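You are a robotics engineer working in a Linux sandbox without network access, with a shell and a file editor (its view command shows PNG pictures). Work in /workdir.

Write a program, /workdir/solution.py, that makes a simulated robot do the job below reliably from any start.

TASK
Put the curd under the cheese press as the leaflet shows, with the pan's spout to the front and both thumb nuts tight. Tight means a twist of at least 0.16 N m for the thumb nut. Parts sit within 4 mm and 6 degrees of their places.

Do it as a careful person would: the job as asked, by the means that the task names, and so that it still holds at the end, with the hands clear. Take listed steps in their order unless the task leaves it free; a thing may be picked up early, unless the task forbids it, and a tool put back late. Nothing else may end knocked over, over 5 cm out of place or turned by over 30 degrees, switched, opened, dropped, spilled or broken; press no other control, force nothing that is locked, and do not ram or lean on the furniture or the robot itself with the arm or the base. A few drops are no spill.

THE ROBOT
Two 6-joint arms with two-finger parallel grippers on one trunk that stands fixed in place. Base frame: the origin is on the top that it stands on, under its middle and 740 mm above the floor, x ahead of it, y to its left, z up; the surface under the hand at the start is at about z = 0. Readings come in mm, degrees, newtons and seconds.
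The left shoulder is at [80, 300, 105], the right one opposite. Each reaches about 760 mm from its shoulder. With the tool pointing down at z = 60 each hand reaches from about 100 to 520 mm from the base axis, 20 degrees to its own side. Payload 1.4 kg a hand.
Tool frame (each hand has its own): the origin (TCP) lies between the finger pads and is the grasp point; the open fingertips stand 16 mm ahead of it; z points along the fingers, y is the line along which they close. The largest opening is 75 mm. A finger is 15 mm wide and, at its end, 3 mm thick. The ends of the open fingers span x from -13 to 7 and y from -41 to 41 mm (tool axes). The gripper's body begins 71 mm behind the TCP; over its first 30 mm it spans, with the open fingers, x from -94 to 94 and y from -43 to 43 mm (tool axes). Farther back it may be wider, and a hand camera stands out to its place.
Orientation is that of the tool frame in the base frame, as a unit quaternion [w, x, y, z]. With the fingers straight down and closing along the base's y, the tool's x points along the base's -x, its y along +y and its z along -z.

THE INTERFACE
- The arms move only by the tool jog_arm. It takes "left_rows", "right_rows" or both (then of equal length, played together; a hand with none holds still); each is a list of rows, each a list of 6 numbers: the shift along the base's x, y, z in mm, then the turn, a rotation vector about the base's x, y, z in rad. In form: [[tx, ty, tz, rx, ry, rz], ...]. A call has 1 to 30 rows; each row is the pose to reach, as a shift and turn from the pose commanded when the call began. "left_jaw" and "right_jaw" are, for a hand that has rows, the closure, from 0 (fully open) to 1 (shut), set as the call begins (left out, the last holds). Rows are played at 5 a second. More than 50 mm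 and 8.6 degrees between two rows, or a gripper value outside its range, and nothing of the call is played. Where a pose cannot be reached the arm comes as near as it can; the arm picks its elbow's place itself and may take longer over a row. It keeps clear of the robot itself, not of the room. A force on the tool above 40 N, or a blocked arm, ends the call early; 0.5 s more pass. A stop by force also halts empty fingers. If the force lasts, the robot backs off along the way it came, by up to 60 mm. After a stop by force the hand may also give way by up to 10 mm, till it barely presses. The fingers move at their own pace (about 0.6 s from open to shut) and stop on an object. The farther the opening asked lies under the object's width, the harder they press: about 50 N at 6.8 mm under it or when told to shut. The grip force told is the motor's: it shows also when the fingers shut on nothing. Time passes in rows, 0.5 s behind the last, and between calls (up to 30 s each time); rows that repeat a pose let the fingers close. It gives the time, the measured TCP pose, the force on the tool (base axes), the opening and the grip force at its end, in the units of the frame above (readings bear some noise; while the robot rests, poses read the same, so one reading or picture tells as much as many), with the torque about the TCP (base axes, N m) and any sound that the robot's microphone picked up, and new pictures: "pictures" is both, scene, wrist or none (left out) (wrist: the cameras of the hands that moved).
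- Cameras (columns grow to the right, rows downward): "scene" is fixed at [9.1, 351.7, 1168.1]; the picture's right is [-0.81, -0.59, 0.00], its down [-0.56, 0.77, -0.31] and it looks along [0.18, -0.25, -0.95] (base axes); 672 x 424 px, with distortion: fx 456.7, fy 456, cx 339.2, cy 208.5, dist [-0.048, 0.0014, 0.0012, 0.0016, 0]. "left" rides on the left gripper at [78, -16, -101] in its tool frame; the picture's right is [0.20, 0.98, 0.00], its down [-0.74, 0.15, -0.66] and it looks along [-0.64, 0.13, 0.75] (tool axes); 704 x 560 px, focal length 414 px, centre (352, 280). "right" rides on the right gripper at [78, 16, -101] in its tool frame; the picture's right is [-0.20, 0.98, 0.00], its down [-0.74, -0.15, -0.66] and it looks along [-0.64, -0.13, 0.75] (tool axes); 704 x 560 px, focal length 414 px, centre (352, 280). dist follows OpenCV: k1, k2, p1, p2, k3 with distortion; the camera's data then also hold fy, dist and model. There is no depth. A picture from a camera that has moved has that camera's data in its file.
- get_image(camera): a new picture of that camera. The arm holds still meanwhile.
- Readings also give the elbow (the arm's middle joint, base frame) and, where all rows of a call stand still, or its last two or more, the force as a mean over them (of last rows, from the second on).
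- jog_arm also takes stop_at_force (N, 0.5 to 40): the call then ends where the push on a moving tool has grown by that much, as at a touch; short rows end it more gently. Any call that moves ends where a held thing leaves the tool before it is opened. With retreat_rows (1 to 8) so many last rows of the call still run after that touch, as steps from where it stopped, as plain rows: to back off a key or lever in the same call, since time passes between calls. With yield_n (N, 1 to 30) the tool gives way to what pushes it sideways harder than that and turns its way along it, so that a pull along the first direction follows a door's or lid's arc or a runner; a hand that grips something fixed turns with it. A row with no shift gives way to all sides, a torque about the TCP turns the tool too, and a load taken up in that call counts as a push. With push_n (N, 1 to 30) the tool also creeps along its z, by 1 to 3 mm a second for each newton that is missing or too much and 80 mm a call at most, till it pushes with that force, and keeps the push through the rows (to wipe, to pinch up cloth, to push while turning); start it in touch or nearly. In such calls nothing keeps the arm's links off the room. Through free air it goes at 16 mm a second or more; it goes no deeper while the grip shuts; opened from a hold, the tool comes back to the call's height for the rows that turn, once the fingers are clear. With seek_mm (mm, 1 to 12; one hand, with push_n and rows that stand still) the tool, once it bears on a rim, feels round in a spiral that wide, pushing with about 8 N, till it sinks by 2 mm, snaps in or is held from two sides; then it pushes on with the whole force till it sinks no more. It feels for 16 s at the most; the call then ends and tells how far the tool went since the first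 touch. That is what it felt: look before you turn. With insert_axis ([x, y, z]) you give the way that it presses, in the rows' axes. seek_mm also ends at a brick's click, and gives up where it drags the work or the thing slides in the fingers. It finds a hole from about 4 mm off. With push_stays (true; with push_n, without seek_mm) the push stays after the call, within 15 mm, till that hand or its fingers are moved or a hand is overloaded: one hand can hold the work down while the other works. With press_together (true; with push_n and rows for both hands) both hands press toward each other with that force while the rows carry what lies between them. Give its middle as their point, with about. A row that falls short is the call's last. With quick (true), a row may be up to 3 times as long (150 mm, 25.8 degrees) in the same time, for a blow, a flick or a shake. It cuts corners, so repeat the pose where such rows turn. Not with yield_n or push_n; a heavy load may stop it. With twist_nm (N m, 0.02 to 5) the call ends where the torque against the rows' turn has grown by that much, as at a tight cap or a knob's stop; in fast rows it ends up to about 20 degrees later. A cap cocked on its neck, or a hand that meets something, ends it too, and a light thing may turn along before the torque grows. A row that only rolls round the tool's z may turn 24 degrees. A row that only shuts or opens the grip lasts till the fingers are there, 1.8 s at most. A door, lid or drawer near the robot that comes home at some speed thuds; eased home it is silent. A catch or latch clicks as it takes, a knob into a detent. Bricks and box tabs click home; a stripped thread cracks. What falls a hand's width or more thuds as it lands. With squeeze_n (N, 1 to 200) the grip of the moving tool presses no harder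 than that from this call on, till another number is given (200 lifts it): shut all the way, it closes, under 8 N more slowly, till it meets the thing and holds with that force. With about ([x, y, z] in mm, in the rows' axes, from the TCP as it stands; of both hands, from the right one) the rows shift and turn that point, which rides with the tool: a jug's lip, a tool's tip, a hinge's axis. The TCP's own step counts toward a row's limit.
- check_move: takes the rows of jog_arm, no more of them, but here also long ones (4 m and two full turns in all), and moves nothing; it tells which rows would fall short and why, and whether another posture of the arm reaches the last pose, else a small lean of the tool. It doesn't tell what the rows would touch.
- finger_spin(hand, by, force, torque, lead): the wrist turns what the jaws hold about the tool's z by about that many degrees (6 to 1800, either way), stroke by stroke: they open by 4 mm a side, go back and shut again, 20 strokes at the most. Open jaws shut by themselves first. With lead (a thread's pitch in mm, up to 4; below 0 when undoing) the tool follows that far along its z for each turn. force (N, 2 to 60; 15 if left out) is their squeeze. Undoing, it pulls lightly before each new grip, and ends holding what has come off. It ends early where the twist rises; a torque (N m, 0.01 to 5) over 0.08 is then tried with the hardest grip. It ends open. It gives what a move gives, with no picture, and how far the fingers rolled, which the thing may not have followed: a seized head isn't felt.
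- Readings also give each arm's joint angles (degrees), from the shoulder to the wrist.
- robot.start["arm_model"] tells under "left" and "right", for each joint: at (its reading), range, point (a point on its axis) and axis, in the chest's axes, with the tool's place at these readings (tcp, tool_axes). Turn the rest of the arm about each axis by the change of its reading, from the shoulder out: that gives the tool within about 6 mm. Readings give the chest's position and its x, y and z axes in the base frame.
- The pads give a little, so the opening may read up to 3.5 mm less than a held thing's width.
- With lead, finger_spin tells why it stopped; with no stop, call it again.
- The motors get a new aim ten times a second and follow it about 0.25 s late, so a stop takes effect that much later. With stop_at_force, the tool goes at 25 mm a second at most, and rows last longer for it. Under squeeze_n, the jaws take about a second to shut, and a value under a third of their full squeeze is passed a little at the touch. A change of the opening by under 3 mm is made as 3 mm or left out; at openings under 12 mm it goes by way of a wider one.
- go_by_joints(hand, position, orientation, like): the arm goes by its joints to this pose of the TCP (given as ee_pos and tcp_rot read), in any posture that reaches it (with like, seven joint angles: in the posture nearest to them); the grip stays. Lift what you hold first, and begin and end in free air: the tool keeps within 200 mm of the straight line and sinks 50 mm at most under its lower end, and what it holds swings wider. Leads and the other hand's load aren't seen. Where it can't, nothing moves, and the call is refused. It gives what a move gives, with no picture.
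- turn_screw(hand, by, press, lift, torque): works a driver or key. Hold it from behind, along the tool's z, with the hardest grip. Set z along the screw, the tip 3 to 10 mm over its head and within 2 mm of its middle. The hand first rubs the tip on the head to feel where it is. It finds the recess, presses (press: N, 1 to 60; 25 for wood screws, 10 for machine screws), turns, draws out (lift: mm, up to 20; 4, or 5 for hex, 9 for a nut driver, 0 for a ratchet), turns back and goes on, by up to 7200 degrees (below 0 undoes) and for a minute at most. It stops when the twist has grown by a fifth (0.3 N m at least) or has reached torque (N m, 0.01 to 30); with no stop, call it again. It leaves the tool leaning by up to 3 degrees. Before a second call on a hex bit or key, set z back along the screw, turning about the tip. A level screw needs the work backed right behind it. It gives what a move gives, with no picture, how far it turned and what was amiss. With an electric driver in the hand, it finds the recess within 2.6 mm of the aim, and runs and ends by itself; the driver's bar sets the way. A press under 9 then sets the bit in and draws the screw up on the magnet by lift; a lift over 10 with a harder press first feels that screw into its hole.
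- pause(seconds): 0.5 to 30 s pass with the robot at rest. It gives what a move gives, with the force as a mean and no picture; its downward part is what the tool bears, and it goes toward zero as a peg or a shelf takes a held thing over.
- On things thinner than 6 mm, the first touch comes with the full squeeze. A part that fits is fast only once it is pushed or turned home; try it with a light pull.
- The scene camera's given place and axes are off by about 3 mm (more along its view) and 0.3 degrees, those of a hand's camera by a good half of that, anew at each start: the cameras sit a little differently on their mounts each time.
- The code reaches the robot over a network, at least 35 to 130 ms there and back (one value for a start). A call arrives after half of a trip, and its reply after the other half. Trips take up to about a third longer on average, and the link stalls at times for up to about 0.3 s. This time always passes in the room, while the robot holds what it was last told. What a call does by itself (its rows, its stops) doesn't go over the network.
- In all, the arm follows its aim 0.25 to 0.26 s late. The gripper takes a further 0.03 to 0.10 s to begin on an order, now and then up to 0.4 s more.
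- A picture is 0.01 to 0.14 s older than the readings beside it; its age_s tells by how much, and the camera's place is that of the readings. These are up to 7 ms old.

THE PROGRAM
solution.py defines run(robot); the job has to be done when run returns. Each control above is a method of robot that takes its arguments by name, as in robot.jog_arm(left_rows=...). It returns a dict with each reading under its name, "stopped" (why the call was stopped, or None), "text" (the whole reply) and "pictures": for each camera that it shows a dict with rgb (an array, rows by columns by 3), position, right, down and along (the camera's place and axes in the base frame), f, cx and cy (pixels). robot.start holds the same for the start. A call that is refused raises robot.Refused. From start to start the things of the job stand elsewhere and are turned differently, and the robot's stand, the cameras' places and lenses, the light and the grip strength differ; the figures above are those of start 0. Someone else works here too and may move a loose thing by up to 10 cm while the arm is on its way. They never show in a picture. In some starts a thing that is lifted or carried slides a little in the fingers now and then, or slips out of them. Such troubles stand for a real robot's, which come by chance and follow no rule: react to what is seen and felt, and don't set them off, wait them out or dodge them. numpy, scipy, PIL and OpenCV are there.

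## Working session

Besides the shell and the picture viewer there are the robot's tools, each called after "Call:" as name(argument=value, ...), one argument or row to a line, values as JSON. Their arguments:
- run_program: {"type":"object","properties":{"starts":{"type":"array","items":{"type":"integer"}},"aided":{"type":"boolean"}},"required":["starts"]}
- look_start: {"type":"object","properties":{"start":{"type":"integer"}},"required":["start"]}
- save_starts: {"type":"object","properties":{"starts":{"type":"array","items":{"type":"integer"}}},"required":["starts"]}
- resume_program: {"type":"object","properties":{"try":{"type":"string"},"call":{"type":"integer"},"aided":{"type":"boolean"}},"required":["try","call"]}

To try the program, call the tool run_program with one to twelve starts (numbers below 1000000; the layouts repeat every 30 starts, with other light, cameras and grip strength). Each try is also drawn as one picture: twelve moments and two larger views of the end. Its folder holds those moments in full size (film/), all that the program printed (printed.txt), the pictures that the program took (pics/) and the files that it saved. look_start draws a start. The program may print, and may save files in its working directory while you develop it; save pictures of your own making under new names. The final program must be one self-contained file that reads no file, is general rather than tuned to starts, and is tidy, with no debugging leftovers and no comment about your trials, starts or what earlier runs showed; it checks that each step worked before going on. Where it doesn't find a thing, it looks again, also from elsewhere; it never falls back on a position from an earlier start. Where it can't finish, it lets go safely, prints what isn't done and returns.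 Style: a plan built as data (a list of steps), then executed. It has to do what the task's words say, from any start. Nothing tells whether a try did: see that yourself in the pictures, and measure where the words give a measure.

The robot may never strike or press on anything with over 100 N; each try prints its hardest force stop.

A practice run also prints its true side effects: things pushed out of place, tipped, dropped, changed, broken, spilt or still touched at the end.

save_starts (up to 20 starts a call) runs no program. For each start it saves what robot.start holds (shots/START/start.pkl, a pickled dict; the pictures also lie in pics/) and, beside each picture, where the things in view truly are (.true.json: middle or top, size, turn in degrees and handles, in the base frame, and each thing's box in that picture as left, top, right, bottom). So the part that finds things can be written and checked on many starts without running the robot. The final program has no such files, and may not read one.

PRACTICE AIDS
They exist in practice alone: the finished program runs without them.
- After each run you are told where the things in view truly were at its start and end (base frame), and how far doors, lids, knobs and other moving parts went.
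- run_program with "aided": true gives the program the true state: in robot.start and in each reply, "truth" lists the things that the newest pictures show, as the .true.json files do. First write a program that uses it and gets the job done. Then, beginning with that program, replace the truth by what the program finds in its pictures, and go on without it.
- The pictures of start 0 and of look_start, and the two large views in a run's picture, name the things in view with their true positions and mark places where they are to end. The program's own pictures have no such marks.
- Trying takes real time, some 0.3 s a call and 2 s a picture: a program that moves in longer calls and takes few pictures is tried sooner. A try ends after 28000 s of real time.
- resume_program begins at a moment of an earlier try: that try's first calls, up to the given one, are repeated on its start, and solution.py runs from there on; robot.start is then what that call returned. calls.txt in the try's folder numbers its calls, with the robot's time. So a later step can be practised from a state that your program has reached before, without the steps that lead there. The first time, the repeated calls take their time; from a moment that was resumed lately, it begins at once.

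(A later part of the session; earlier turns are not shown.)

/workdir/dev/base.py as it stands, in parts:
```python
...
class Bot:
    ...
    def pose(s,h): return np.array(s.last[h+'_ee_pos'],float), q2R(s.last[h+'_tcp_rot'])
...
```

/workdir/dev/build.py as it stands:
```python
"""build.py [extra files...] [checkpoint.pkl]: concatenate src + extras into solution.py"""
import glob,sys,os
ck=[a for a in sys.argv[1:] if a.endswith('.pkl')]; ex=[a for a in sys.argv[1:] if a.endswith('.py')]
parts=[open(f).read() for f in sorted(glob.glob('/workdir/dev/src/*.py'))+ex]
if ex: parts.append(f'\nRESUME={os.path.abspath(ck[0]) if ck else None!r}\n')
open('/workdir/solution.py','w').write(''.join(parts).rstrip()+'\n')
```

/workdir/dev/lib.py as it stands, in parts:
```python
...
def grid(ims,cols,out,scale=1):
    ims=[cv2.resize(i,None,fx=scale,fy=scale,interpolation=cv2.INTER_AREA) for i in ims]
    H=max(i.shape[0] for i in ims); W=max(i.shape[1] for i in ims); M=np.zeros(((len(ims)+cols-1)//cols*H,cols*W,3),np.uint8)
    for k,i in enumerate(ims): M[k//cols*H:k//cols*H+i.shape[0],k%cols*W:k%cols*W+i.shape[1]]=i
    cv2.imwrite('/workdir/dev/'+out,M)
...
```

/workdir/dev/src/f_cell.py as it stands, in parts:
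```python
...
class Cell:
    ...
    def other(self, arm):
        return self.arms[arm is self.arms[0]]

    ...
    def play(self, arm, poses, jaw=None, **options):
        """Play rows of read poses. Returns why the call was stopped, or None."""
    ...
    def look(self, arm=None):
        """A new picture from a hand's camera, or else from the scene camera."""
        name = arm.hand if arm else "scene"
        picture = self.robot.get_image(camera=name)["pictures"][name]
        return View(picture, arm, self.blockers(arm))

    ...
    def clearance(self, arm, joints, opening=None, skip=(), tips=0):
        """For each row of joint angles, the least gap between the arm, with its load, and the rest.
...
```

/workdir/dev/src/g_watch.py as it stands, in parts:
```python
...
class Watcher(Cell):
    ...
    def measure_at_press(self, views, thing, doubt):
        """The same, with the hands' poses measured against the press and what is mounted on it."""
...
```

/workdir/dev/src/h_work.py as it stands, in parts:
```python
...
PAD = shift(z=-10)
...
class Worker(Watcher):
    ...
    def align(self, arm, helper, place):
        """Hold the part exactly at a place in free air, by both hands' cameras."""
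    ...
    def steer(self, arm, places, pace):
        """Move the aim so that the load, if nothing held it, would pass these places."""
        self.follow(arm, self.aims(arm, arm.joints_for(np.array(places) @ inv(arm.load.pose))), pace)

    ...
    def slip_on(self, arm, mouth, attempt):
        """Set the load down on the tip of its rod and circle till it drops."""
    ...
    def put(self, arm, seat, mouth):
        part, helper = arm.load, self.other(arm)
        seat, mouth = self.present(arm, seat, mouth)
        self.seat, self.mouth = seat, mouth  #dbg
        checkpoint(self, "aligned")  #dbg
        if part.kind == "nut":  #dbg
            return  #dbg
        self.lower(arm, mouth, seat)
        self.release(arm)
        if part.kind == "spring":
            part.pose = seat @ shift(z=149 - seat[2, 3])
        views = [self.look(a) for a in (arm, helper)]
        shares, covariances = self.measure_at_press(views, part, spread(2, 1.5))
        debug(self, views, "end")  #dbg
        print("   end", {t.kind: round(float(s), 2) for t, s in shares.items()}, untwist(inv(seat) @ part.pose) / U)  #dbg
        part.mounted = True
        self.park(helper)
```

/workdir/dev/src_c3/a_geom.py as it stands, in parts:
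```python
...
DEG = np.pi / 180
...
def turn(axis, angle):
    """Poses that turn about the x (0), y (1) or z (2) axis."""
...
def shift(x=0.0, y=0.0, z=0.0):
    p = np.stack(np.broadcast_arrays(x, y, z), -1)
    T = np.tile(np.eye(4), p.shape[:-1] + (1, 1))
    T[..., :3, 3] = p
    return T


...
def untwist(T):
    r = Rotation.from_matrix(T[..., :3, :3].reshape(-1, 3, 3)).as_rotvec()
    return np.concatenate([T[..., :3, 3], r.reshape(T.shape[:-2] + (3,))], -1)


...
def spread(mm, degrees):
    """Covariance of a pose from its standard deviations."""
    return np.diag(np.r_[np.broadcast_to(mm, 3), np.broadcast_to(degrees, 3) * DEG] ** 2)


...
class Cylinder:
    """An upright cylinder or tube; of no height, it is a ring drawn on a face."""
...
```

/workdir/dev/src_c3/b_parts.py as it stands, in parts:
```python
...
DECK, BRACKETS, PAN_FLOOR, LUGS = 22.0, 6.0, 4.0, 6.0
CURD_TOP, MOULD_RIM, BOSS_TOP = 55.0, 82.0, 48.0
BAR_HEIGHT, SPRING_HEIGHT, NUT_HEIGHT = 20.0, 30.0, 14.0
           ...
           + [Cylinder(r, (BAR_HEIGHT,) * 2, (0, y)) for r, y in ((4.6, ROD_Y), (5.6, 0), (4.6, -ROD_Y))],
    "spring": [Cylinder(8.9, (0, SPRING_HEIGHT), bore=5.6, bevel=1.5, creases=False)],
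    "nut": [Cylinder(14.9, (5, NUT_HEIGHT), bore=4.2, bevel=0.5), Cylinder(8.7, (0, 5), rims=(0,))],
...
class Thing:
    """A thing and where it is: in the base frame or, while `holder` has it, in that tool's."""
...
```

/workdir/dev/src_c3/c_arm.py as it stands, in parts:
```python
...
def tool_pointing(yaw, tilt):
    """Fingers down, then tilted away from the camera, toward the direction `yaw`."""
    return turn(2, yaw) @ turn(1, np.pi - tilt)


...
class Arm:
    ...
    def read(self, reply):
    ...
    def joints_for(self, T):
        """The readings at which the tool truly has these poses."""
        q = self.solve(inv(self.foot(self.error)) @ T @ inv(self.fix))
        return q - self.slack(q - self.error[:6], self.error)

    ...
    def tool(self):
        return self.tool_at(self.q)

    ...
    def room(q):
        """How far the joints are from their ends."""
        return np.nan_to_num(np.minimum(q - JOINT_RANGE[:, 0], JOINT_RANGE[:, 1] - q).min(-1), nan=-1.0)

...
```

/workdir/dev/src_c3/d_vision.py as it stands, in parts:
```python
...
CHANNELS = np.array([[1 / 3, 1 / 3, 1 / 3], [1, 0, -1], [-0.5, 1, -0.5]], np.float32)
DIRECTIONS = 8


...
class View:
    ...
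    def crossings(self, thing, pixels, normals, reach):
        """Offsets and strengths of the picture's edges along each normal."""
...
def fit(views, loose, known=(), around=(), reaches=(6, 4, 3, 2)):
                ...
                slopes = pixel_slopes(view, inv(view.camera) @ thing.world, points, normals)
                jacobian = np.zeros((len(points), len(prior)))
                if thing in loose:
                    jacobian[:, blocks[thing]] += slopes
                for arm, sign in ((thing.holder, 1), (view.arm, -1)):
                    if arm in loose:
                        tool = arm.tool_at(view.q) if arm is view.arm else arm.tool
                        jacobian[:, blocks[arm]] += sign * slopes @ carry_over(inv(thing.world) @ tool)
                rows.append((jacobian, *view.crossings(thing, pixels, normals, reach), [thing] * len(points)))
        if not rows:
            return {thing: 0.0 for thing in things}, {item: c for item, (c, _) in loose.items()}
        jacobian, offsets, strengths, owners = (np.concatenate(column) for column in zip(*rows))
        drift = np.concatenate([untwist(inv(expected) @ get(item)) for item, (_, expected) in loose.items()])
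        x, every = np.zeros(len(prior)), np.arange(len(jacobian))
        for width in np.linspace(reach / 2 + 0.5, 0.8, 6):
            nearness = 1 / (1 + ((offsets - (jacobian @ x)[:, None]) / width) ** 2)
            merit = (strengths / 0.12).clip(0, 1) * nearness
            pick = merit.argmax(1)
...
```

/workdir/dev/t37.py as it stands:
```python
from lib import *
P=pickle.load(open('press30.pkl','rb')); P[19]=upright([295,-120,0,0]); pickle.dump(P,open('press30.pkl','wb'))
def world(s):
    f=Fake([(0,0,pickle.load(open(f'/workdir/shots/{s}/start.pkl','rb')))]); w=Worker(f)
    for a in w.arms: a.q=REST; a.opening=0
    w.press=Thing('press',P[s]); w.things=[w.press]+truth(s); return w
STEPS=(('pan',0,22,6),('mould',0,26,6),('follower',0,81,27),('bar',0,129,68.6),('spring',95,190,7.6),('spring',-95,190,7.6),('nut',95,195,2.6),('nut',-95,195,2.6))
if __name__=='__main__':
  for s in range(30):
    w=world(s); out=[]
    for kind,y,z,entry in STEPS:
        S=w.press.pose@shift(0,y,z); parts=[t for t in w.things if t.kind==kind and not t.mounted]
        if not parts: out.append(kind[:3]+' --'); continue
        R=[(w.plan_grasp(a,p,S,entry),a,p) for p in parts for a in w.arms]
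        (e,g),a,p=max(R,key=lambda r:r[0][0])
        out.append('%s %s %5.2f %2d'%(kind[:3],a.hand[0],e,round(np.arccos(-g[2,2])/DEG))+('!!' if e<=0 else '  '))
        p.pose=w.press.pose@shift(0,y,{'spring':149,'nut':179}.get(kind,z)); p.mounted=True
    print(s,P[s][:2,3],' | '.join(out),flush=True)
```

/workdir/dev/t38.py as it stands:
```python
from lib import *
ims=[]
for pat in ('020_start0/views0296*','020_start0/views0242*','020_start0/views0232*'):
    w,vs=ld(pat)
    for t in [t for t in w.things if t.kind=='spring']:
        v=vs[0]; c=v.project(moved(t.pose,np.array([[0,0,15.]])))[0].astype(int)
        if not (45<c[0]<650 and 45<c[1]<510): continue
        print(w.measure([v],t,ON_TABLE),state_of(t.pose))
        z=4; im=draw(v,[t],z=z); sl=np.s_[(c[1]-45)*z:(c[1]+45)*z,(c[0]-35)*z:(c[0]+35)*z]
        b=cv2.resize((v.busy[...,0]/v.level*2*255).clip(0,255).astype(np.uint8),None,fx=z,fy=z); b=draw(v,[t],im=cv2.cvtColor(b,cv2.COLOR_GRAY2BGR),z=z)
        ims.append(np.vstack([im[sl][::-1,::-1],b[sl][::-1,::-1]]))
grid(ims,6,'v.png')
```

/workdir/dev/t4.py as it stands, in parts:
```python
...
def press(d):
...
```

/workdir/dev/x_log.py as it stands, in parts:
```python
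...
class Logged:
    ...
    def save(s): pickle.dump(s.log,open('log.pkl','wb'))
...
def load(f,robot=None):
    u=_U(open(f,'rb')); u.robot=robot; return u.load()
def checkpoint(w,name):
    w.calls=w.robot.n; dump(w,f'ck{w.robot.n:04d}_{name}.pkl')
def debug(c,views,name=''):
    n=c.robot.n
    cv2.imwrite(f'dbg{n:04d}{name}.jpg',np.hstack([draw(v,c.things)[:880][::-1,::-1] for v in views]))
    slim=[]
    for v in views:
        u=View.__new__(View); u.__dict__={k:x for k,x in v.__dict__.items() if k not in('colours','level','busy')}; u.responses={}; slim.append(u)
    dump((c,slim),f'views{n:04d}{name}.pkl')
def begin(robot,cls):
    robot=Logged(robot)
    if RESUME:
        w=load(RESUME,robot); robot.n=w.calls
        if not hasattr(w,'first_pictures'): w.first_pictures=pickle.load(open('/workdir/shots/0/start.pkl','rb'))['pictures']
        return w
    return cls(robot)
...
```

View /workdir/dev/v.png

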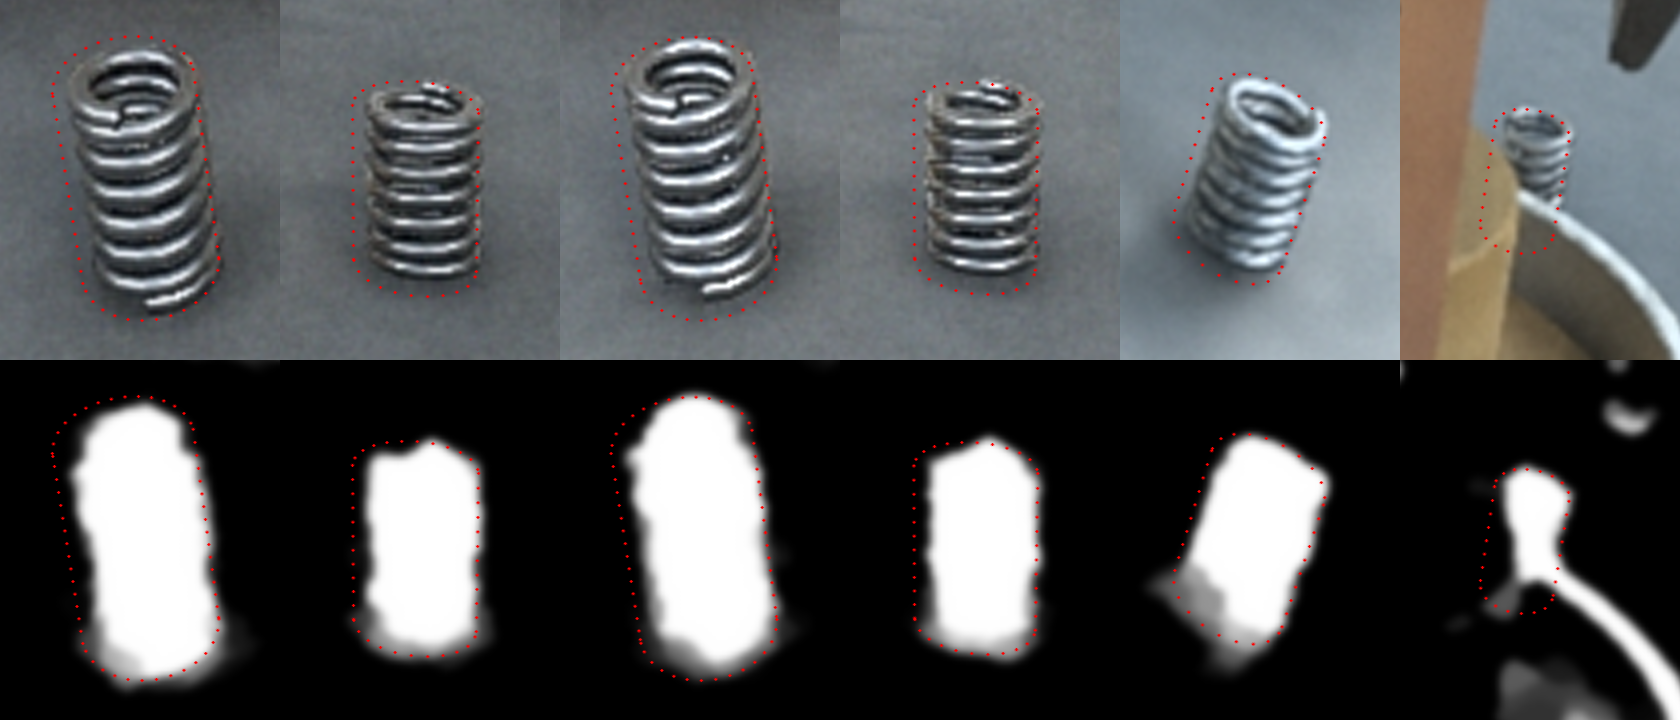

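```bash
cd /workdir/dev; python - <<'E'
import json
for t in json.load(open('/workdir/shots/0/pics/000_scene.true.json'))['things']: print({k:v for k,v in t.items() if k!='box'})
s=open('src/b_parts.py').read()
s=s.replace('Cylinder(8.9, (0, SPRING_HEIGHT), bore=5.6, bevel=1.5','Cylinder(8.0, (0, SPRING_HEIGHT), bore=5.5, bevel=1.5')
s=s.replace('82.0, 48.0','82.0, 49.0')
open('src/b_parts.py','w').write(s)
s=open('src/d_vision.py').read()
s=s.replace('''                rows.append((jacobian, *view.crossings(thing, pixels, normals, reach), [thing] * len(points)))
''','''                offsets, strengths = view.crossings(thing, pixels, normals, reach)
                blur = SPRING_BLUR if thing.kind == "spring" else 1
                rows.append((jacobian / blur, offsets / blur, strengths, [thing] * len(points)))
''').replace('DIRECTIONS = 8\n','DIRECTIONS, SPRING_BLUR = 8, 2.2\n')
open('src/d_vision.py','w').write(s)
E
python t38.py
```

```text
{'name': 'whey pan', 'centre': [357.0, 241.0, 10.0], 'size': [128.0, 142.0, 20.0], 'yaw': -58.0, 'tilt': 0, 'foot_top_z': [0.0, 20.0]}
{'name': 'curd mould', 'centre': [451.0, -131.0, 41.0], 'size': [90.0, 90.0, 82.0], 'yaw': -114.0, 'tilt': 0, 'foot_top_z': [0.0, 82.0]}
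{'name': 'wooden follower', 'centre': [467.0, -289.0, 32.0], 'size': [82.0, 82.0, 63.0], 'yaw': 40.0, 'tilt': 0, 'foot_top_z': [0.0, 63.0]}
{'name': 'cross bar', 'centre': [406.0, 459.0, 10.0], 'size': [230.0, 30.0, 20.0], 'yaw': 156.0, 'tilt': 0, 'foot_top_z': [0.0, 20.0]}
{'name': 'coil spring', 'centre': [155.0, -105.0, 15.0], 'size': [18.0, 18.0, 30.0], 'yaw': -171.0, 'tilt': 0, 'foot_top_z': [0.0, 30.0]}
{'name': 'coil spring', 'centre': [262.0, -212.0, 15.0], 'size': [18.0, 18.0, 30.0], 'yaw': -6.0, 'tilt': 0, 'foot_top_z': [0.0, 30.0]}
{'name': 'thumb nut', 'centre': [213.0, 364.0, 7.0], 'size': [30.0, 30.0, 14.0], 'yaw': 73.0, 'tilt': 0, 'foot_top_z': [0.0, 14.0]}
{'name': 'thumb nut', 'centre': [338.0, 365.0, 7.0], 'size': [30.0, 30.0, 14.0], 'yaw': 90.0, 'tilt': 0, 'foot_top_z': [0.0, 14.0]}
{'name': 'leaflet', 'centre': [642.0, 8.0, 133.0], 'size': [420.0, 193.0, 265.0], 'yaw': -87.0, 'tilt': 0, 'foot_top_z': [0.0, 265.0]}
0.8305084745762712 [ 154.05 -107.34   -0.2     0.  ]
0.8863636363636364 [ 259.13 -212.81   -0.2     0.  ]
0.896551724137931 [ 154.88 -107.14   -0.36    0.  ]
0.9545454545454546 [ 258.23 -213.09   -0.23    0.  ]
0.8648648648648649 [ 157.25 -105.16   -0.24    0.  ]
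0.6 [ 264.1  -211.08   -0.09    0.  ]
```

View /workdir/dev/v.png

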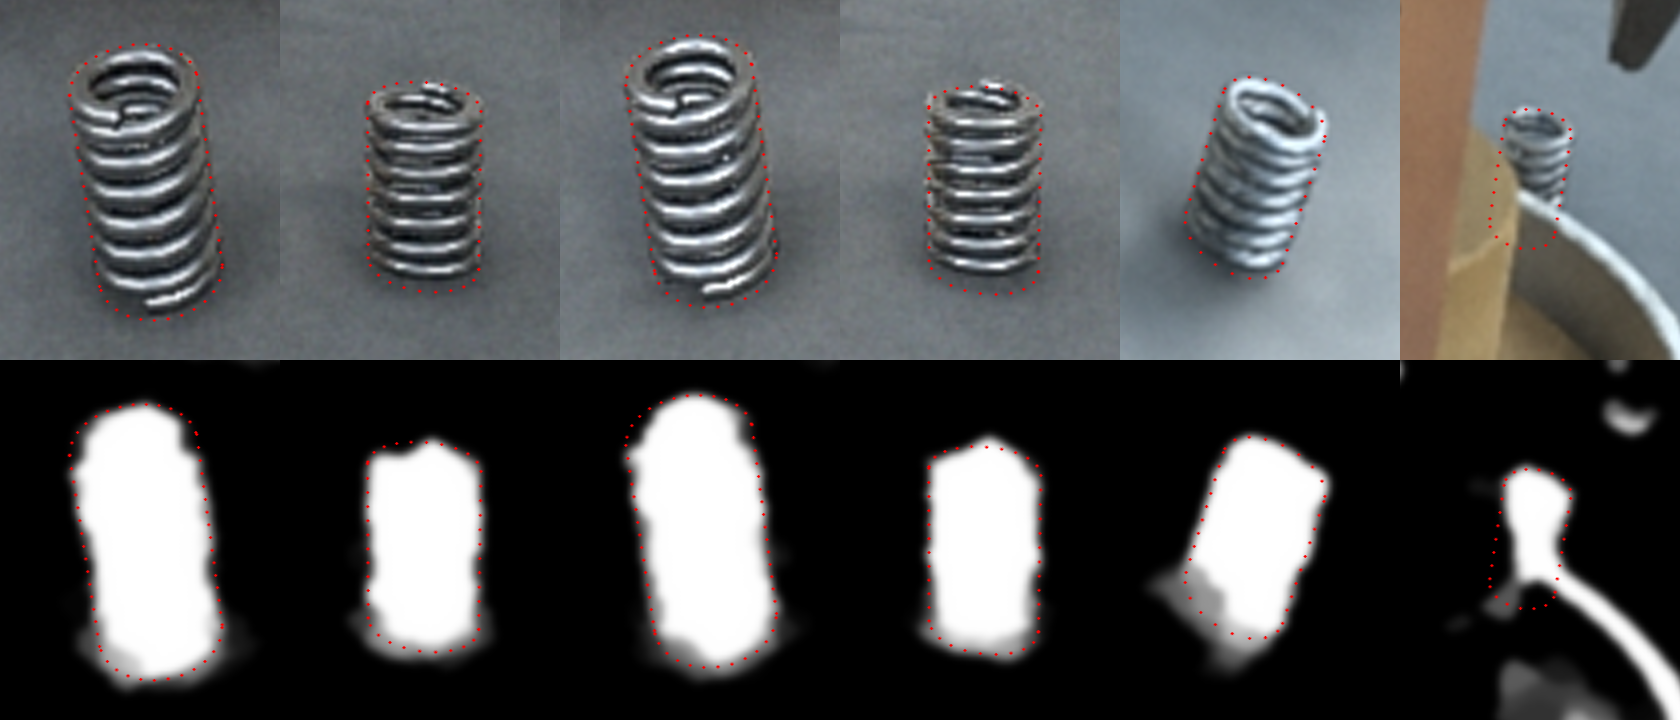

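```bash
cd /workdir/dev; sed -i 's/shift(z=149 - seat/shift(z=151 - seat/' src/h_work.py; python build.py x_log.py x_run.py ../runs/020_start0/ck0240_spring.pkl
```

```text
(no output)
```

Call:
resume_program(
  try="020_start0",
  call=240,
)

```text
start 0: the program ran to its end; ended at 680 s after 98 calls; force stops 0; side effects: press nut2 is still touched; picture: runs/021_start0/film.png
truly, at the start (base frame, mm): whey pan middle [357.0, 241.0, 10.0], turned -58.0 degrees; curd mould middle [451.0, -131.0, 41.0], turned -114.0 degrees; wooden follower middle [467.0, -289.0, 32.0], turned 40.0 degrees; cross bar middle [406.0, 459.0, 10.0], turned 156.0 degrees; coil spring middle [155.0, -105.0, 15.0], turned -171.0 degrees; coil spring middle [262.0, -212.0, 15.0], turned -6.0 degrees; thumb nut middle [213.0, 364.0, 7.0], turned 73.0 degrees; thumb nut middle [338.0, 365.0, 7.0], turned 90.0 degrees; leaflet middle [642.0, 8.0, 133.0], turned -87.0 degrees
truly, at the end (base frame, mm): whey pan middle [281.0, -19.0, 32.0], turned -90.0 degrees; curd mould middle [293.0, -19.0, 67.0], turned -68.0 degrees; wooden follower middle [294.0, -20.0, 113.0], turned 116.0 degrees; cross bar middle [295.0, -20.0, 141.0], turned 90.0 degrees; coil spring middle [295.0, -115.0, 166.0], turned -149.0 degrees; coil spring middle [295.0, 75.0, 166.0], turned 10.0 degrees; thumb nut middle [213.0, 364.0, 7.0], turned 73.0 degrees; thumb nut middle [294.0, 75.0, 214.0], turned 30.0 degrees; leaflet middle [642.0, 8.0, 133.0], turned -87.0 degrees
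  0.01] [array([-0.85,  0.73, -0.25]), array([-1.09,  1.42,  0.16])]
      over [-0.46 -0.05  2.76 -0.32  0.2  -0.31] [-0.3 -0.7 -0.4]
      down [-0.01  0.03 -6.69 -0.32  0.1  -0.32] [ 0.3 -0.1 -0.2]
      down [-0.4  -0.64 -4.25 -0.32  0.21 -0.31] [-0.8 -0.4 -0.9]
   open [-0.1  0.1 -0.  -0.   0.   0. ]
   end {'mould': 0.81, 'bar': 0.97, 'follower': 0.84, 'pan': 0.83, 'spring': 0.82, 'press': 0.69} [ -0.55  -0.5  -35.08  -0.02   0.14  -0.  ]
spring left [1.0, 1.0] tilt 30 [-3.54  3.54 27.66] 7
   look 0.64 [-0.56  0.57 -0.05 -0.01  0.    0.  ]
   look 0.71 [ 0.98  1.66 -0.21 -0.02  0.01  0.  ]
   look 0.79 [-0.8   0.41 -0.37 -0.01 -0.01  0.  ]
   grip 16.8 [-0.86  1.04 -0.25 -0.   -0.16  0.14] [-0.18  0.54 -1.88  0.01 -0.04 -0.14] [ 0.5  0.7 -0.8]
   look 0.78 [ 0.6  -0.29  0.93  0.07  0.1  -0.  ]
   place ease 1.0 [42.55 -4.35 91.25 63.34 88.54  0.07]
   align {'mould': 0.95, 'bar': 0.85, 'follower': 0.81, 'pan': 0.93, 'spring': 0.65, 'press': 0.9} [ 1.2  -1.67  0.16  0.29  0.23 -0.15] [array([-1.11, -0.86, -0.73]), array([-0.82,  1.26, -0.22])]
   align {'mould': 0.95, 'bar': 0.84, 'follower': 0.83, 'pan': 0.89, 'spring': 0.59, 'press': 0.91} [-0.14  0.02 -0.08  0.05  0.06 -0.01] [array([-0.81, -1.05, -1.01]), array([-0.86,  1.28, -0.16])]
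      over [-0.24  0.52  3.01  0.08  0.1  -0.08] [ 0.2 -0.3  0.1]
      down [ 0.2  -0.11 -6.74 -0.06  0.04 -0.09] [-0.6  0.2  0.5]
      down [ 0.05 -0.23 -4.6   0.05  0.01 -0.07] [ 0.1 -0.6  0.4]
   open [-0.4   0.29 -0.2   0.14  0.06  0.02]
   end {'mould': 0.94, 'bar': 0.8, 'follower': 0.83, 'pan': 0.89, 'spring': 0.82, 'press': 0.91} [  0.19   0.04 -33.92  -0.18  -0.15  -0.  ]
nut left [0.38, 0.38, -4.94, -4.94] tilt 30 [-4.83 -1.29 18.66] 14
   look 0.84 [-3.24 -0.83 -0.23  0.   -0.01  0.  ]
   look 0.85 [ 0.63  1.29 -0.58 -0.04  0.09  0.  ]
   look 0.93 [ 1.06 -0.62 -0.08 -0.01  0.08  0.  ]
   grip 28.2 [ 1.13 -0.03 -0.91 -0.01 -0.02 -0.19] [ 0.    0.5   0.    0.05 -0.11 -0.11] [0.2 0.2 0.7]
   look 0.94 [-0.05  1.01 -0.07 -0.14  0.49 -0.  ]
   place ease 1.0 [42.65 -5.26 92.4  62.5  88.84  0.45]
   align {'mould': 0.97, 'bar': 0.9, 'follower': 0.74, 'pan': 0.6, 'spring': 0.82, 'nut': 0.74, 'press': 0.9} [-0.75 -0.14  1.72 -0.35 -0.    0.05] [array([-0.76,  0.22, -1.15]), array([-1.88,  0.94,  0.36])]
   align {'mould': 0.94, 'bar': 0.9, 'follower': 0.76, 'pan': 0.56, 'spring': 0.81, 'nut': 0.77, 'press': 0.89} [-0.   -0.21  0.25 -0.05  0.11  0.06] [array([-0.91,  0.04, -1.33]), array([-1.76,  1.04,  0.33])]
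```

```bash
cd /workdir/runs; cat $(ls -d 0*|tail -1)/printed.txt | head -c 4500
```

```text
spring right [1.0, 1.0, 1.0, 1.0] tilt 35 [-4.97 -2.87 27.19] 1
   look 0.74 [-1.79 -1.1  -0.1  -0.   -0.01  0.  ]
   look 0.71 [ 0.69 -0.97  0.03  0.02  0.01  0.  ]
   look 0.84 [-1.1  -0.21 -0.59  0.01 -0.01 -0.  ]
   grip 16.8 [-0.92  0.9  -0.35  0.17 -0.27  0.18] [ 0.49  0.29  0.11  0.08 -0.13  0.27] [-0.6  0.7  1.4]
   look 0.53 [ 0.65 -0.21  0.85 -0.02  0.08 -0.  ]
   place ease 1.0 [ 31.86 -11.32  98.05  62.59  74.68 -26.59]
   align {'mould': 0.79, 'bar': 0.98, 'follower': 0.74, 'pan': 0.83, 'spring': 0.62, 'press': 0.69} [ 1.97  0.83 -0.22 -0.31  0.49  0.  ] [array([-0.87,  0.66, -0.11]), array([-0.93,  1.34,  0.24])]
   align {'mould': 0.8, 'bar': 0.99, 'follower': 0.83, 'pan': 0.84, 'spring': 0.66, 'press': 0.71} [ 0.14 -0.03  0.03 -0.06  0.27  0.01] [array([-0.85,  0.73, -0.25]), array([-1.09,  1.42,  0.16])]
      over [-0.46 -0.05  2.76 -0.32  0.2  -0.31] [-0.3 -0.7 -0.4]
      down [-0.01  0.03 -6.69 -0.32  0.1  -0.32] [ 0.3 -0.1 -0.2]
      down [-0.4  -0.64 -4.25 -0.32  0.21 -0.31] [-0.8 -0.4 -0.9]
   open [-0.1  0.1 -0.  -0.   0.   0. ]
   end {'mould': 0.81, 'bar': 0.97, 'follower': 0.84, 'pan': 0.83, 'spring': 0.82, 'press': 0.69} [ -0.55  -0.5  -35.08  -0.02   0.14  -0.  ]
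spring left [1.0, 1.0] tilt 30 [-3.54  3.54 27.66] 7
   look 0.64 [-0.56  0.57 -0.05 -0.01  0.    0.  ]
   look 0.71 [ 0.98  1.66 -0.21 -0.02  0.01  0.  ]
   look 0.79 [-0.8   0.41 -0.37 -0.01 -0.01  0.  ]
   grip 16.8 [-0.86  1.04 -0.25 -0.   -0.16  0.14] [-0.18  0.54 -1.88  0.01 -0.04 -0.14] [ 0.5  0.7 -0.8]
   look 0.78 [ 0.6  -0.29  0.93  0.07  0.1  -0.  ]
   place ease 1.0 [42.55 -4.35 91.25 63.34 88.54  0.07]
   align {'mould': 0.95, 'bar': 0.85, 'follower': 0.81, 'pan': 0.93, 'spring': 0.65, 'press': 0.9} [ 1.2  -1.67  0.16  0.29  0.23 -0.15] [array([-1.11, -0.86, -0.73]), array([-0.82,  1.26, -0.22])]
   align {'mould': 0.95, 'bar': 0.84, 'follower': 0.83, 'pan': 0.89, 'spring': 0.59, 'press': 0.91} [-0.14  0.02 -0.08  0.05  0.06 -0.01] [array([-0.81, -1.05, -1.01]), array([-0.86,  1.28, -0.16])]
      over [-0.24  0.52  3.01  0.08  0.1  -0.08] [ 0.2 -0.3  0.1]
      down [ 0.2  -0.11 -6.74 -0.06  0.04 -0.09] [-0.6  0.2  0.5]
      down [ 0.05 -0.23 -4.6   0.05  0.01 -0.07] [ 0.1 -0.6  0.4]
   open [-0.4   0.29 -0.2   0.14  0.06  0.02]
   end {'mould': 0.94, 'bar': 0.8, 'follower': 0.83, 'pan': 0.89, 'spring': 0.82, 'press': 0.91} [  0.19   0.04 -33.92  -0.18  -0.15  -0.  ]
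nut left [0.38, 0.38, -4.94, -4.94] tilt 30 [-4.83 -1.29 18.66] 14
   look 0.84 [-3.24 -0.83 -0.23  0.   -0.01  0.  ]
   look 0.85 [ 0.63  1.29 -0.58 -0.04  0.09  0.  ]
   look 0.93 [ 1.06 -0.62 -0.08 -0.01  0.08  0.  ]
   grip 28.2 [ 1.13 -0.03 -0.91 -0.01 -0.02 -0.19] [ 0.    0.5   0.    0.05 -0.11 -0.11] [0.2 0.2 0.7]
   look 0.94 [-0.05  1.01 -0.07 -0.14  0.49 -0.  ]
   place ease 1.0 [42.65 -5.26 92.4  62.5  88.84  0.45]
   align {'mould': 0.97, 'bar': 0.9, 'follower': 0.74, 'pan': 0.6, 'spring': 0.82, 'nut': 0.74, 'press': 0.9} [-0.75 -0.14  1.72 -0.35 -0.    0.05] [array([-0.76,  0.22, -1.15]), array([-1.88,  0.94,  0.36])]
   align {'mould': 0.94, 'bar': 0.9, 'follower': 0.76, 'pan': 0.56, 'spring': 0.81, 'nut': 0.77, 'press': 0.89} [-0.   -0.21  0.25 -0.05  0.11  0.06] [array([-0.91,  0.04, -1.33]), array([-1.76,  1.04,  0.33])]
```

```bash
cd /workdir/dev; ls ../runs/021_start0/ck*; python -c "
from lib import *
R='/workdir/runs/021_start0/'
e=sorted(glob.glob(R+'dbg*align.jpg'))
a=cv2.imread(e[-1]); b=cv2.imread(e[-3]); grid([a[:,:1408],a[:,1408:],b[:,:1408],b[:,1408:]],2,'v.png',0.65)"
```

```text
../runs/021_start0/ck0240_spring.pkl
../runs/021_start0/ck0263_aligned.pkl
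../runs/021_start0/ck0279_spring.pkl
../runs/021_start0/ck0305_aligned.pkl
../runs/021_start0/ck0317_nut.pkl
../runs/021_start0/ck0338_aligned.pkl
```

View /workdir/dev/v.png

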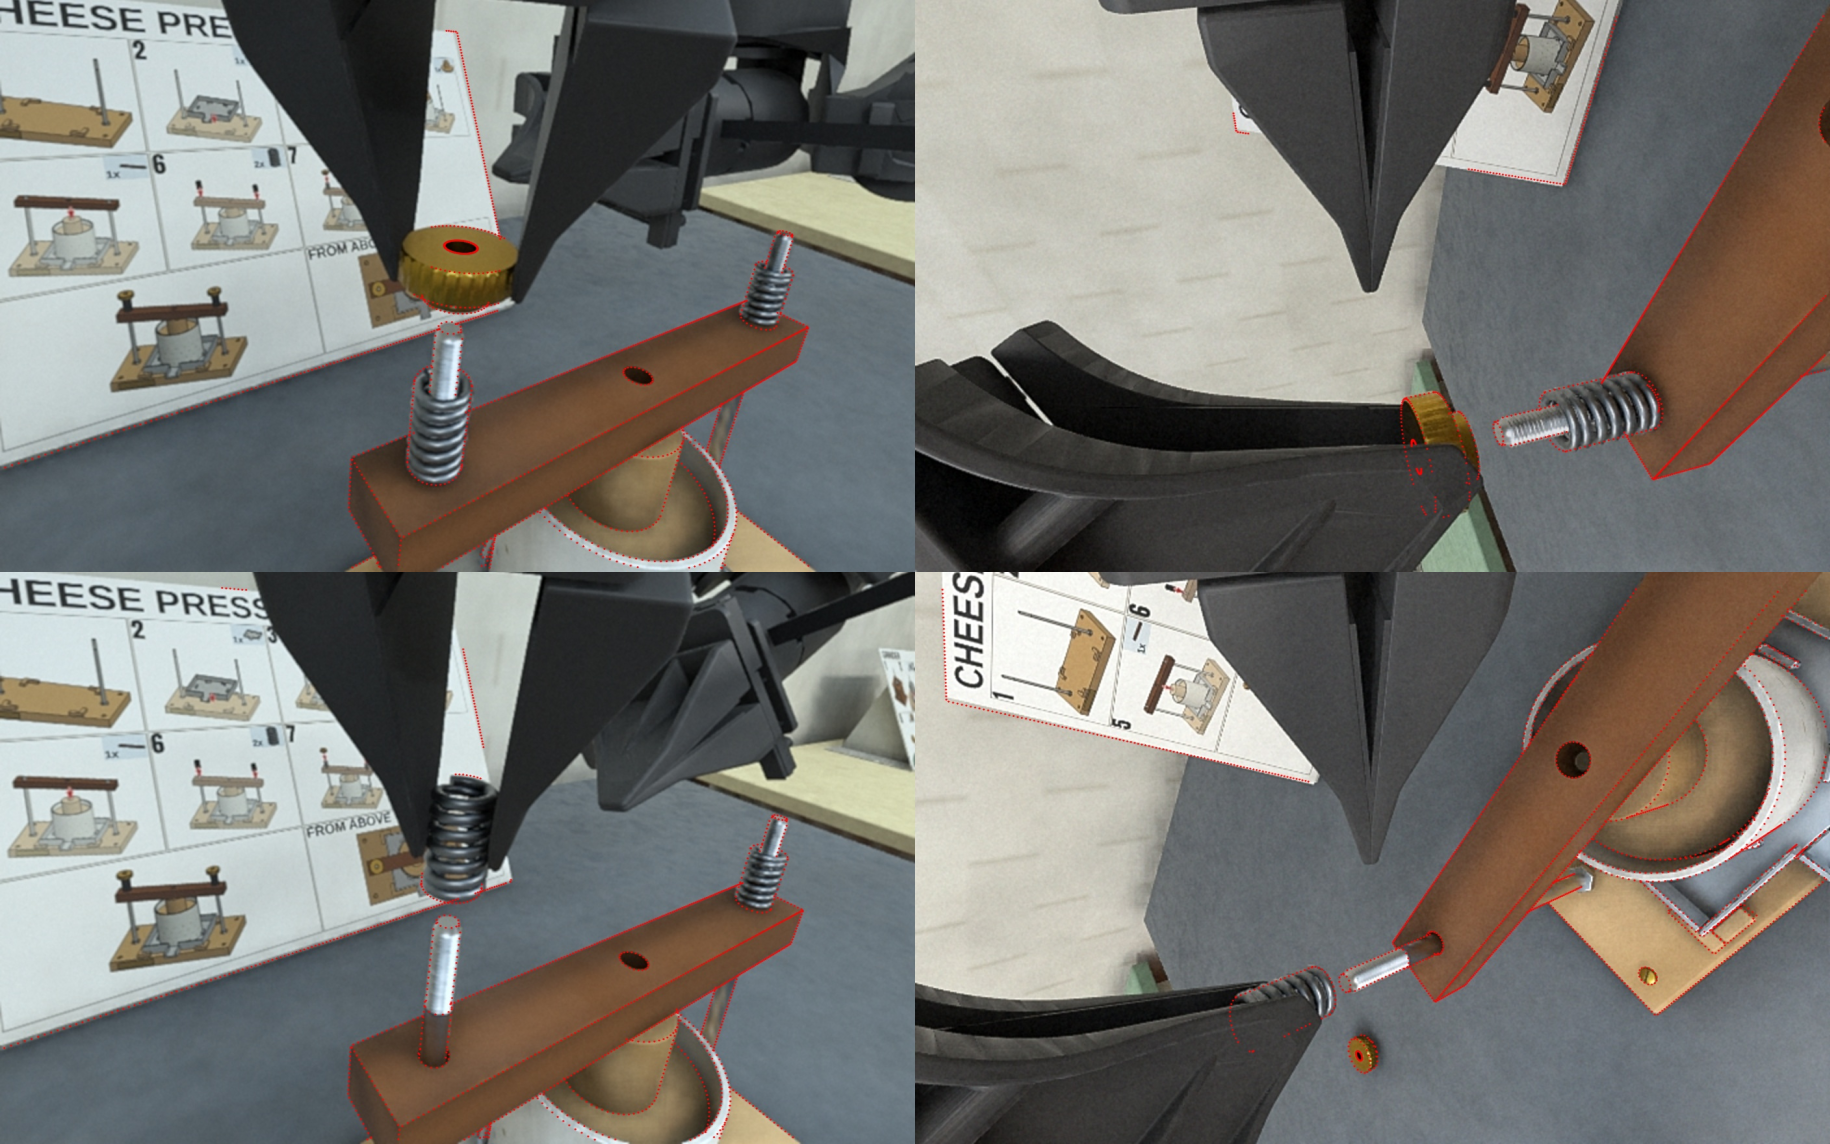

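```bash
cd /workdir/dev; cat > t39.py <<'E'
from t37 import *
def longest(ok):
    n=len(ok); best=(0,0); run=0
    for i in range(2*n):
        run=run+1 if ok[i%n] else 0
        if run>best[0]: best=(min(run,n),i)
    return best
for s in (0,3,4,5,8,13):
    w=world(s); w.things=[t for t in w.things if t.kind in('press','leaflet')]+[Thing(k,w.press.pose@shift(0,y,z)) for k,y,z in (('pan',0,22),('mould',0,26),('follower',0,81),('bar',0,131),('spring',95,151),('spring',-95,151))]
    for y in (95,-95):
      for a in w.arms:
        out=[]
        for z in (197,172):
          for tilt in (10,15,20,25,30,35,45,55):
            yaws=np.arange(-180,180,5)*DEG
            T=w.press.pose@shift(0,y,z+10)@tool_pointing(yaws,tilt*DEG)@PAD
            J=a.joints_for(T); ok=a.room(J)>3*DEG
            if ok.any(): ok[ok]=w.clearance(a,J[ok],42,tips=30)>12
            out.append('%3d'%(max(longest(ok)[0]-1,0)*5))
          out.append('|')
        print(s,P[s][:2,3],y,a.hand[0],' '.join(out))
E
python t39.py
```

```text
0 [295. -20.] 95 l   0  45  90 105 115 125 125 125 |  60 110 125 135 135 135 140 135 |
0 [295. -20.] 95 r   0   0   0  45  85 105 115 125 |   0   0  35  85 105 115 125  90 |
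0 [295. -20.] -95 l   0   0   0   0  50  80 110 120 |   0   0   0  40  80 100 120  85 |
0 [295. -20.] -95 r   0  55  95 110 115 125 125 125 |  85 115 130 135 135 135 135 135 |
3 [295.  80.] 95 l   0  65  95 105 115 115 125 115 |  95 125 125 135 135 135 135 125 |
3 [295.  80.] 95 r   0   0   0   0   0   0  80 105 |   0   0   0   0   0  45  95  75 |
3 [295.  80.] -95 l   0   0  55  85 105 115 125 135 |   0  50  95 115 125 135 135  95 |
3 [295.  80.] -95 r   0   0  70 100 110 120 130 130 |   0  80 110 120 130 135 140 140 |
4 [245.  80.] 95 l   0  45  85  95 105 105 105 105 |  85 110 120 125 125 125 120 115 |
4 [245.  80.] 95 r   0   0   0   0   0  45  95 115 |   0   0   0   0  30  75 110  75 |
4 [245.  80.] -95 l   0   0  75 100 110 120 130 130 |   0  85 115 125 130 135 140  90 |
4 [245.  80.] -95 r   0  25  85 105 115 125 130 130 |  30 105 125 130 135 135 140 135 |
5 [ 295. -120.] 95 l   0   0  40  85 105 115 125 130 |   0  30  90 115 125 130 135 140 |
5 [ 295. -120.] 95 r   0   0  75 100 115 120 130 130 |   0  90 115 125 130 135 140 100 |
5 [ 295. -120.] -95 l   0   0   0   0   0   0  40  85 |   0   0   0   0   0   0  60  60 |
5 [ 295. -120.] -95 r   0  60  90 105 110 115 120 110 |  95 120 130 130 130 130 130 120 |
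8 [245.  30.] 95 l   0  60  95 105 115 115 115 115 |  95 115 125 135 135 135 125 125 |
8 [245.  30.] 95 r   0   0   0   0  70  90 115 125 |   0   0   0  65  95 110 125  80 |
8 [245.  30.] -95 l   0   0  25  80 105 115 125 130 |   0   0  85 105 120 125 135  85 |
8 [245.  30.] -95 r   0  60  95 110 120 120 125 125 |  85 120 130 135 140 140 135 135 |
13 [245. -70.] 95 l   0  40  90 110 120 120 130 130 |  50 110 125 130 140 140 140 140 |
13 [245. -70.] 95 r   0   0  70 100 110 120 130 130 |   0  80 110 120 130 130 140  90 |
13 [245. -70.] -95 l   0   0   0   0   0  60 100 115 |   0   0   0   0  55  85 115  75 |
13 [245. -70.] -95 r   0  50  85 100 110 110 110 105 |  90 110 120 130 130 130 120 115 |
```

```bash
cd /workdir/dev; cat > x_exp.py <<'E'

def run(robot):
    w=begin(robot,Worker)
    try:
        arm=w.arms[0]; part=arm.load; mouth=w.mouth; h=w.other(arm)
        def say(n):
            o=w.robot.log[-1][2]; extra=[l for l in o['text'].split('\n') if not l.startswith(('left','right','chest','time'))]
            print(n,untwist(inv(mouth)@part.world)/U,arm.force,arm.torque,arm.opening,extra)
        yaws=np.arange(-90,91,3)*DEG
        ok=arm.room(arm.joints_for(mouth@shift(z=6)@turn(2,yaws)@inv(part.pose)))>3*DEG
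        lo,hi=yaws[ok][[0,-1]]; print(lo/DEG,hi/DEG)
        w.steer(arm,mouth@shift(z=9)@turn(2,np.linspace(0,hi,12)),0.6); say('ccw')
        w.align(arm,h,mouth@shift(z=7)@turn(2,hi))
        w.slip_on(arm,mouth@turn(2,hi),0); say('on')
        debug(w,[w.look(arm),w.look(h)],'on')
        for a in np.linspace(hi,lo,6)[1:]:
            w.steer(arm,[mouth@shift(z=-12)@turn(2,a)],0.5); say('turn')
        debug(w,[w.look(arm),w.look(h)],'turned')
        w.lo,w.hi=lo,hi
        checkpoint(w,'turned')
        w.steer(arm,[mouth@shift(z=6)@turn(2,lo)],0.2); say('pull')
        debug(w,[w.look(arm),w.look(h)],'pulled')
    finally: w.robot.save()
E
python build.py x_log.py x_exp.py ../runs/021_start0/ck0338_aligned.pkl
```

```text
(no output)
```

Call:
resume_program(
  try="021_start0",
  call=338,
)

```text
start 0: the program ran to its end; ended at 712 s after 24 calls; force stops 0; side effects: press nut2 is still touched; picture: runs/022_start0/film.png
truly, at the start (base frame, mm): whey pan middle [357.0, 241.0, 10.0], turned -58.0 degrees; curd mould middle [451.0, -131.0, 41.0], turned -114.0 degrees; wooden follower middle [467.0, -289.0, 32.0], turned 40.0 degrees; cross bar middle [406.0, 459.0, 10.0], turned 156.0 degrees; coil spring middle [155.0, -105.0, 15.0], turned -171.0 degrees; coil spring middle [262.0, -212.0, 15.0], turned -6.0 degrees; thumb nut middle [213.0, 364.0, 7.0], turned 73.0 degrees; thumb nut middle [338.0, 365.0, 7.0], turned 90.0 degrees; leaflet middle [642.0, 8.0, 133.0], turned -87.0 degrees
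truly, at the end (base frame, mm): whey pan middle [281.0, -19.0, 32.0], turned -90.0 degrees; curd mould middle [293.0, -19.0, 67.0], turned -68.0 degrees; wooden follower middle [294.0, -20.0, 113.0], turned 116.0 degrees; cross bar middle [295.0, -20.0, 141.0], turned 90.0 degrees; coil spring middle [295.0, -115.0, 166.0], turned -149.0 degrees; coil spring middle [295.0, 75.0, 166.0], turned 10.0 degrees; thumb nut middle [213.0, 364.0, 7.0], turned 73.0 degrees; thumb nut middle [295.0, 75.0, 196.0], turned -28.0 degrees; leaflet middle [642.0, 8.0, 133.0], turned -87.0 degrees
-57.0 57.0
ccw [-0.17 -1.18 10.18 -0.73 -0.34 56.65] [-1.4  0.4 -1.4] [0.02 0.02 0.  ] 28.2 []
   align {'mould': 0.0, 'bar': 0.88, 'follower': 0.0, 'pan': 0.0, 'spring': 0.7, 'nut': 0.79, 'press': 0.8} [-0.59 -0.72 -0.5   0.03  0.1  -0.16] [array([ 0.03, -0.51, -1.35]), array([-1.78,  0.9 ,  0.38])]
   align {'mould': 0.0, 'bar': 0.88, 'follower': 0.0, 'pan': 0.0, 'spring': 0.7, 'nut': 0.79, 'press': 0.82} [-0.02 -0.13 -0.18  0.2   0.14 -0.01] [array([ 0.17, -0.69, -1.24]), array([-1.67,  0.84,  0.36])]
      over [-0.07 -0.17  2.59 -0.1   0.09  0.21] [ 0.7  1.2 -1.2]
      down [-0.41 -0.09 -7.56  0.1   0.02  0.02] [-0.1 -0.3  0.6]
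on [-0.15 -0.39 -7.56  0.08  0.06 57.02] [-0.1 -0.3  0.6] [ 0.    0.04 -0.01] 28.2 []
turn [-0.79  0.68 -8.91  0.66 -0.19 34.69] [0.2 0.2 0.9] [0.03 0.15 0.01] 28.2 []
turn [-0.83 -0.04 -9.4   0.41 -0.27 12.08] [-0.3 -0.4  2.4] [0.04 0.04 0.05] 28.2 []
turn [ -1.11  -0.34  -9.49   0.54   0.06 -10.35] [-0.5  0.8  0. ] [-0.19  0.13  0.04] 28.2 []
turn [ -1.2   -0.41  -9.38   0.59   0.15 -33.34] [-0.6  0.4  2.2] [0.   0.26 0.07] 28.2 []
turn [ -1.27   0.09  -9.38   0.86   0.39 -56.19] [1.  0.5 0.9] [0.17 0.3  0.  ] 28.2 []
pull [ -1.79   0.25  -7.86  -1.35   2.25 -57.23] [-0.9 -1.2 -9.1] [-0.11 -0.25 -0.01] 28.1 []
```

```bash
cd /workdir/runs; cat $(ls -d 0*|tail -1)/printed.txt | head -c 1000
```

```text
-57.0 57.0
ccw [-0.17 -1.18 10.18 -0.73 -0.34 56.65] [-1.4  0.4 -1.4] [0.02 0.02 0.  ] 28.2 []
   align {'mould': 0.0, 'bar': 0.88, 'follower': 0.0, 'pan': 0.0, 'spring': 0.7, 'nut': 0.79, 'press': 0.8} [-0.59 -0.72 -0.5   0.03  0.1  -0.16] [array([ 0.03, -0.51, -1.35]), array([-1.78,  0.9 ,  0.38])]
   align {'mould': 0.0, 'bar': 0.88, 'follower': 0.0, 'pan': 0.0, 'spring': 0.7, 'nut': 0.79, 'press': 0.82} [-0.02 -0.13 -0.18  0.2   0.14 -0.01] [array([ 0.17, -0.69, -1.24]), array([-1.67,  0.84,  0.36])]
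      over [-0.07 -0.17  2.59 -0.1   0.09  0.21] [ 0.7  1.2 -1.2]
      down [-0.41 -0.09 -7.56  0.1   0.02  0.02] [-0.1 -0.3  0.6]
on [-0.15 -0.39 -7.56  0.08  0.06 57.02] [-0.1 -0.3  0.6] [ 0.    0.04 -0.01] 28.2 []
turn [-0.79  0.68 -8.91  0.66 -0.19 34.69] [0.2 0.2 0.9] [0.03 0.15 0.01] 28.2 []
turn [-0.83 -0.04 -9.4   0.41 -0.27 12.08] [-0.3 -0.4  2.4] [0.04 0.04 0.05] 28.2 []
turn [ -1.11  -0.34  -9.49   0.54   0.06 -10.35] [-0.5  0.8  0. ] [-0.19  0.13  0.04] 28.2 []
turn [ -1.2
```

```bash
cd /workdir/dev; ls ../runs/022_start0/ck*; cat > x_exp.py <<'E'

def run(robot):
    w=begin(robot,Worker)
    try:
        arm=w.arms[0]; part=arm.load; mouth=w.mouth; h=w.other(arm); grasp=inv(part.pose)
        part.pose,part.holder,arm.load=mouth@shift(z=-9),None,None; arm.trim=np.zeros(6)
        def say(n):
            o=w.robot.log[-1][2]; extra=[l for l in o['text'].split('\n') if not l.startswith(('left','right','chest','time'))]
            print(n,untwist(inv(part.pose)@arm.tool@inv(grasp))/U,arm.force,arm.torque,arm.opening,extra or '',o['stopped'] or '')
        yaws=np.linspace(w.lo,w.hi,17)
        for k in range(75):
            aims=w.aims(arm,arm.joints_for(part.pose@turn(2,yaws)@grasp))
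            w.play(arm,np.concatenate([aims[:1],aims,aims[-1:]]),jaw=42)
            if k%5==0:
                was=part.pose; views=[w.look(arm),w.look(h)]
                sh,_=w.measure_at_press(views,part,spread((.5,.5,3),.5)); debug(w,views,'nut')
                part.pose=mouth@shift(z=part.pose[2,3]-mouth[2,3])
                print('== nut z',k,round(part.pose[2,3],2),{t.kind:round(float(s),2) for t,s in sh.items()},[t.pose[2,3].round(1) for t in w.things if t.mounted])
                aims=w.aims(arm,arm.joints_for(part.pose@turn(2,yaws)@grasp))
                checkpoint(w,'stroke')
            st=w.play(arm,np.concatenate([aims[-1:]]*2+[aims[::-1]]),jaw=0,twist_nm=0.5); say(k)
            if st: break
            part.pose=part.pose@shift(z=-1.25*(w.hi-w.lo)/2/np.pi)
    finally: w.robot.save()
E
python build.py x_log.py x_exp.py ../runs/022_start0/ck*turned.pkl
```

```text
../runs/022_start0/ck0359_turned.pkl
```

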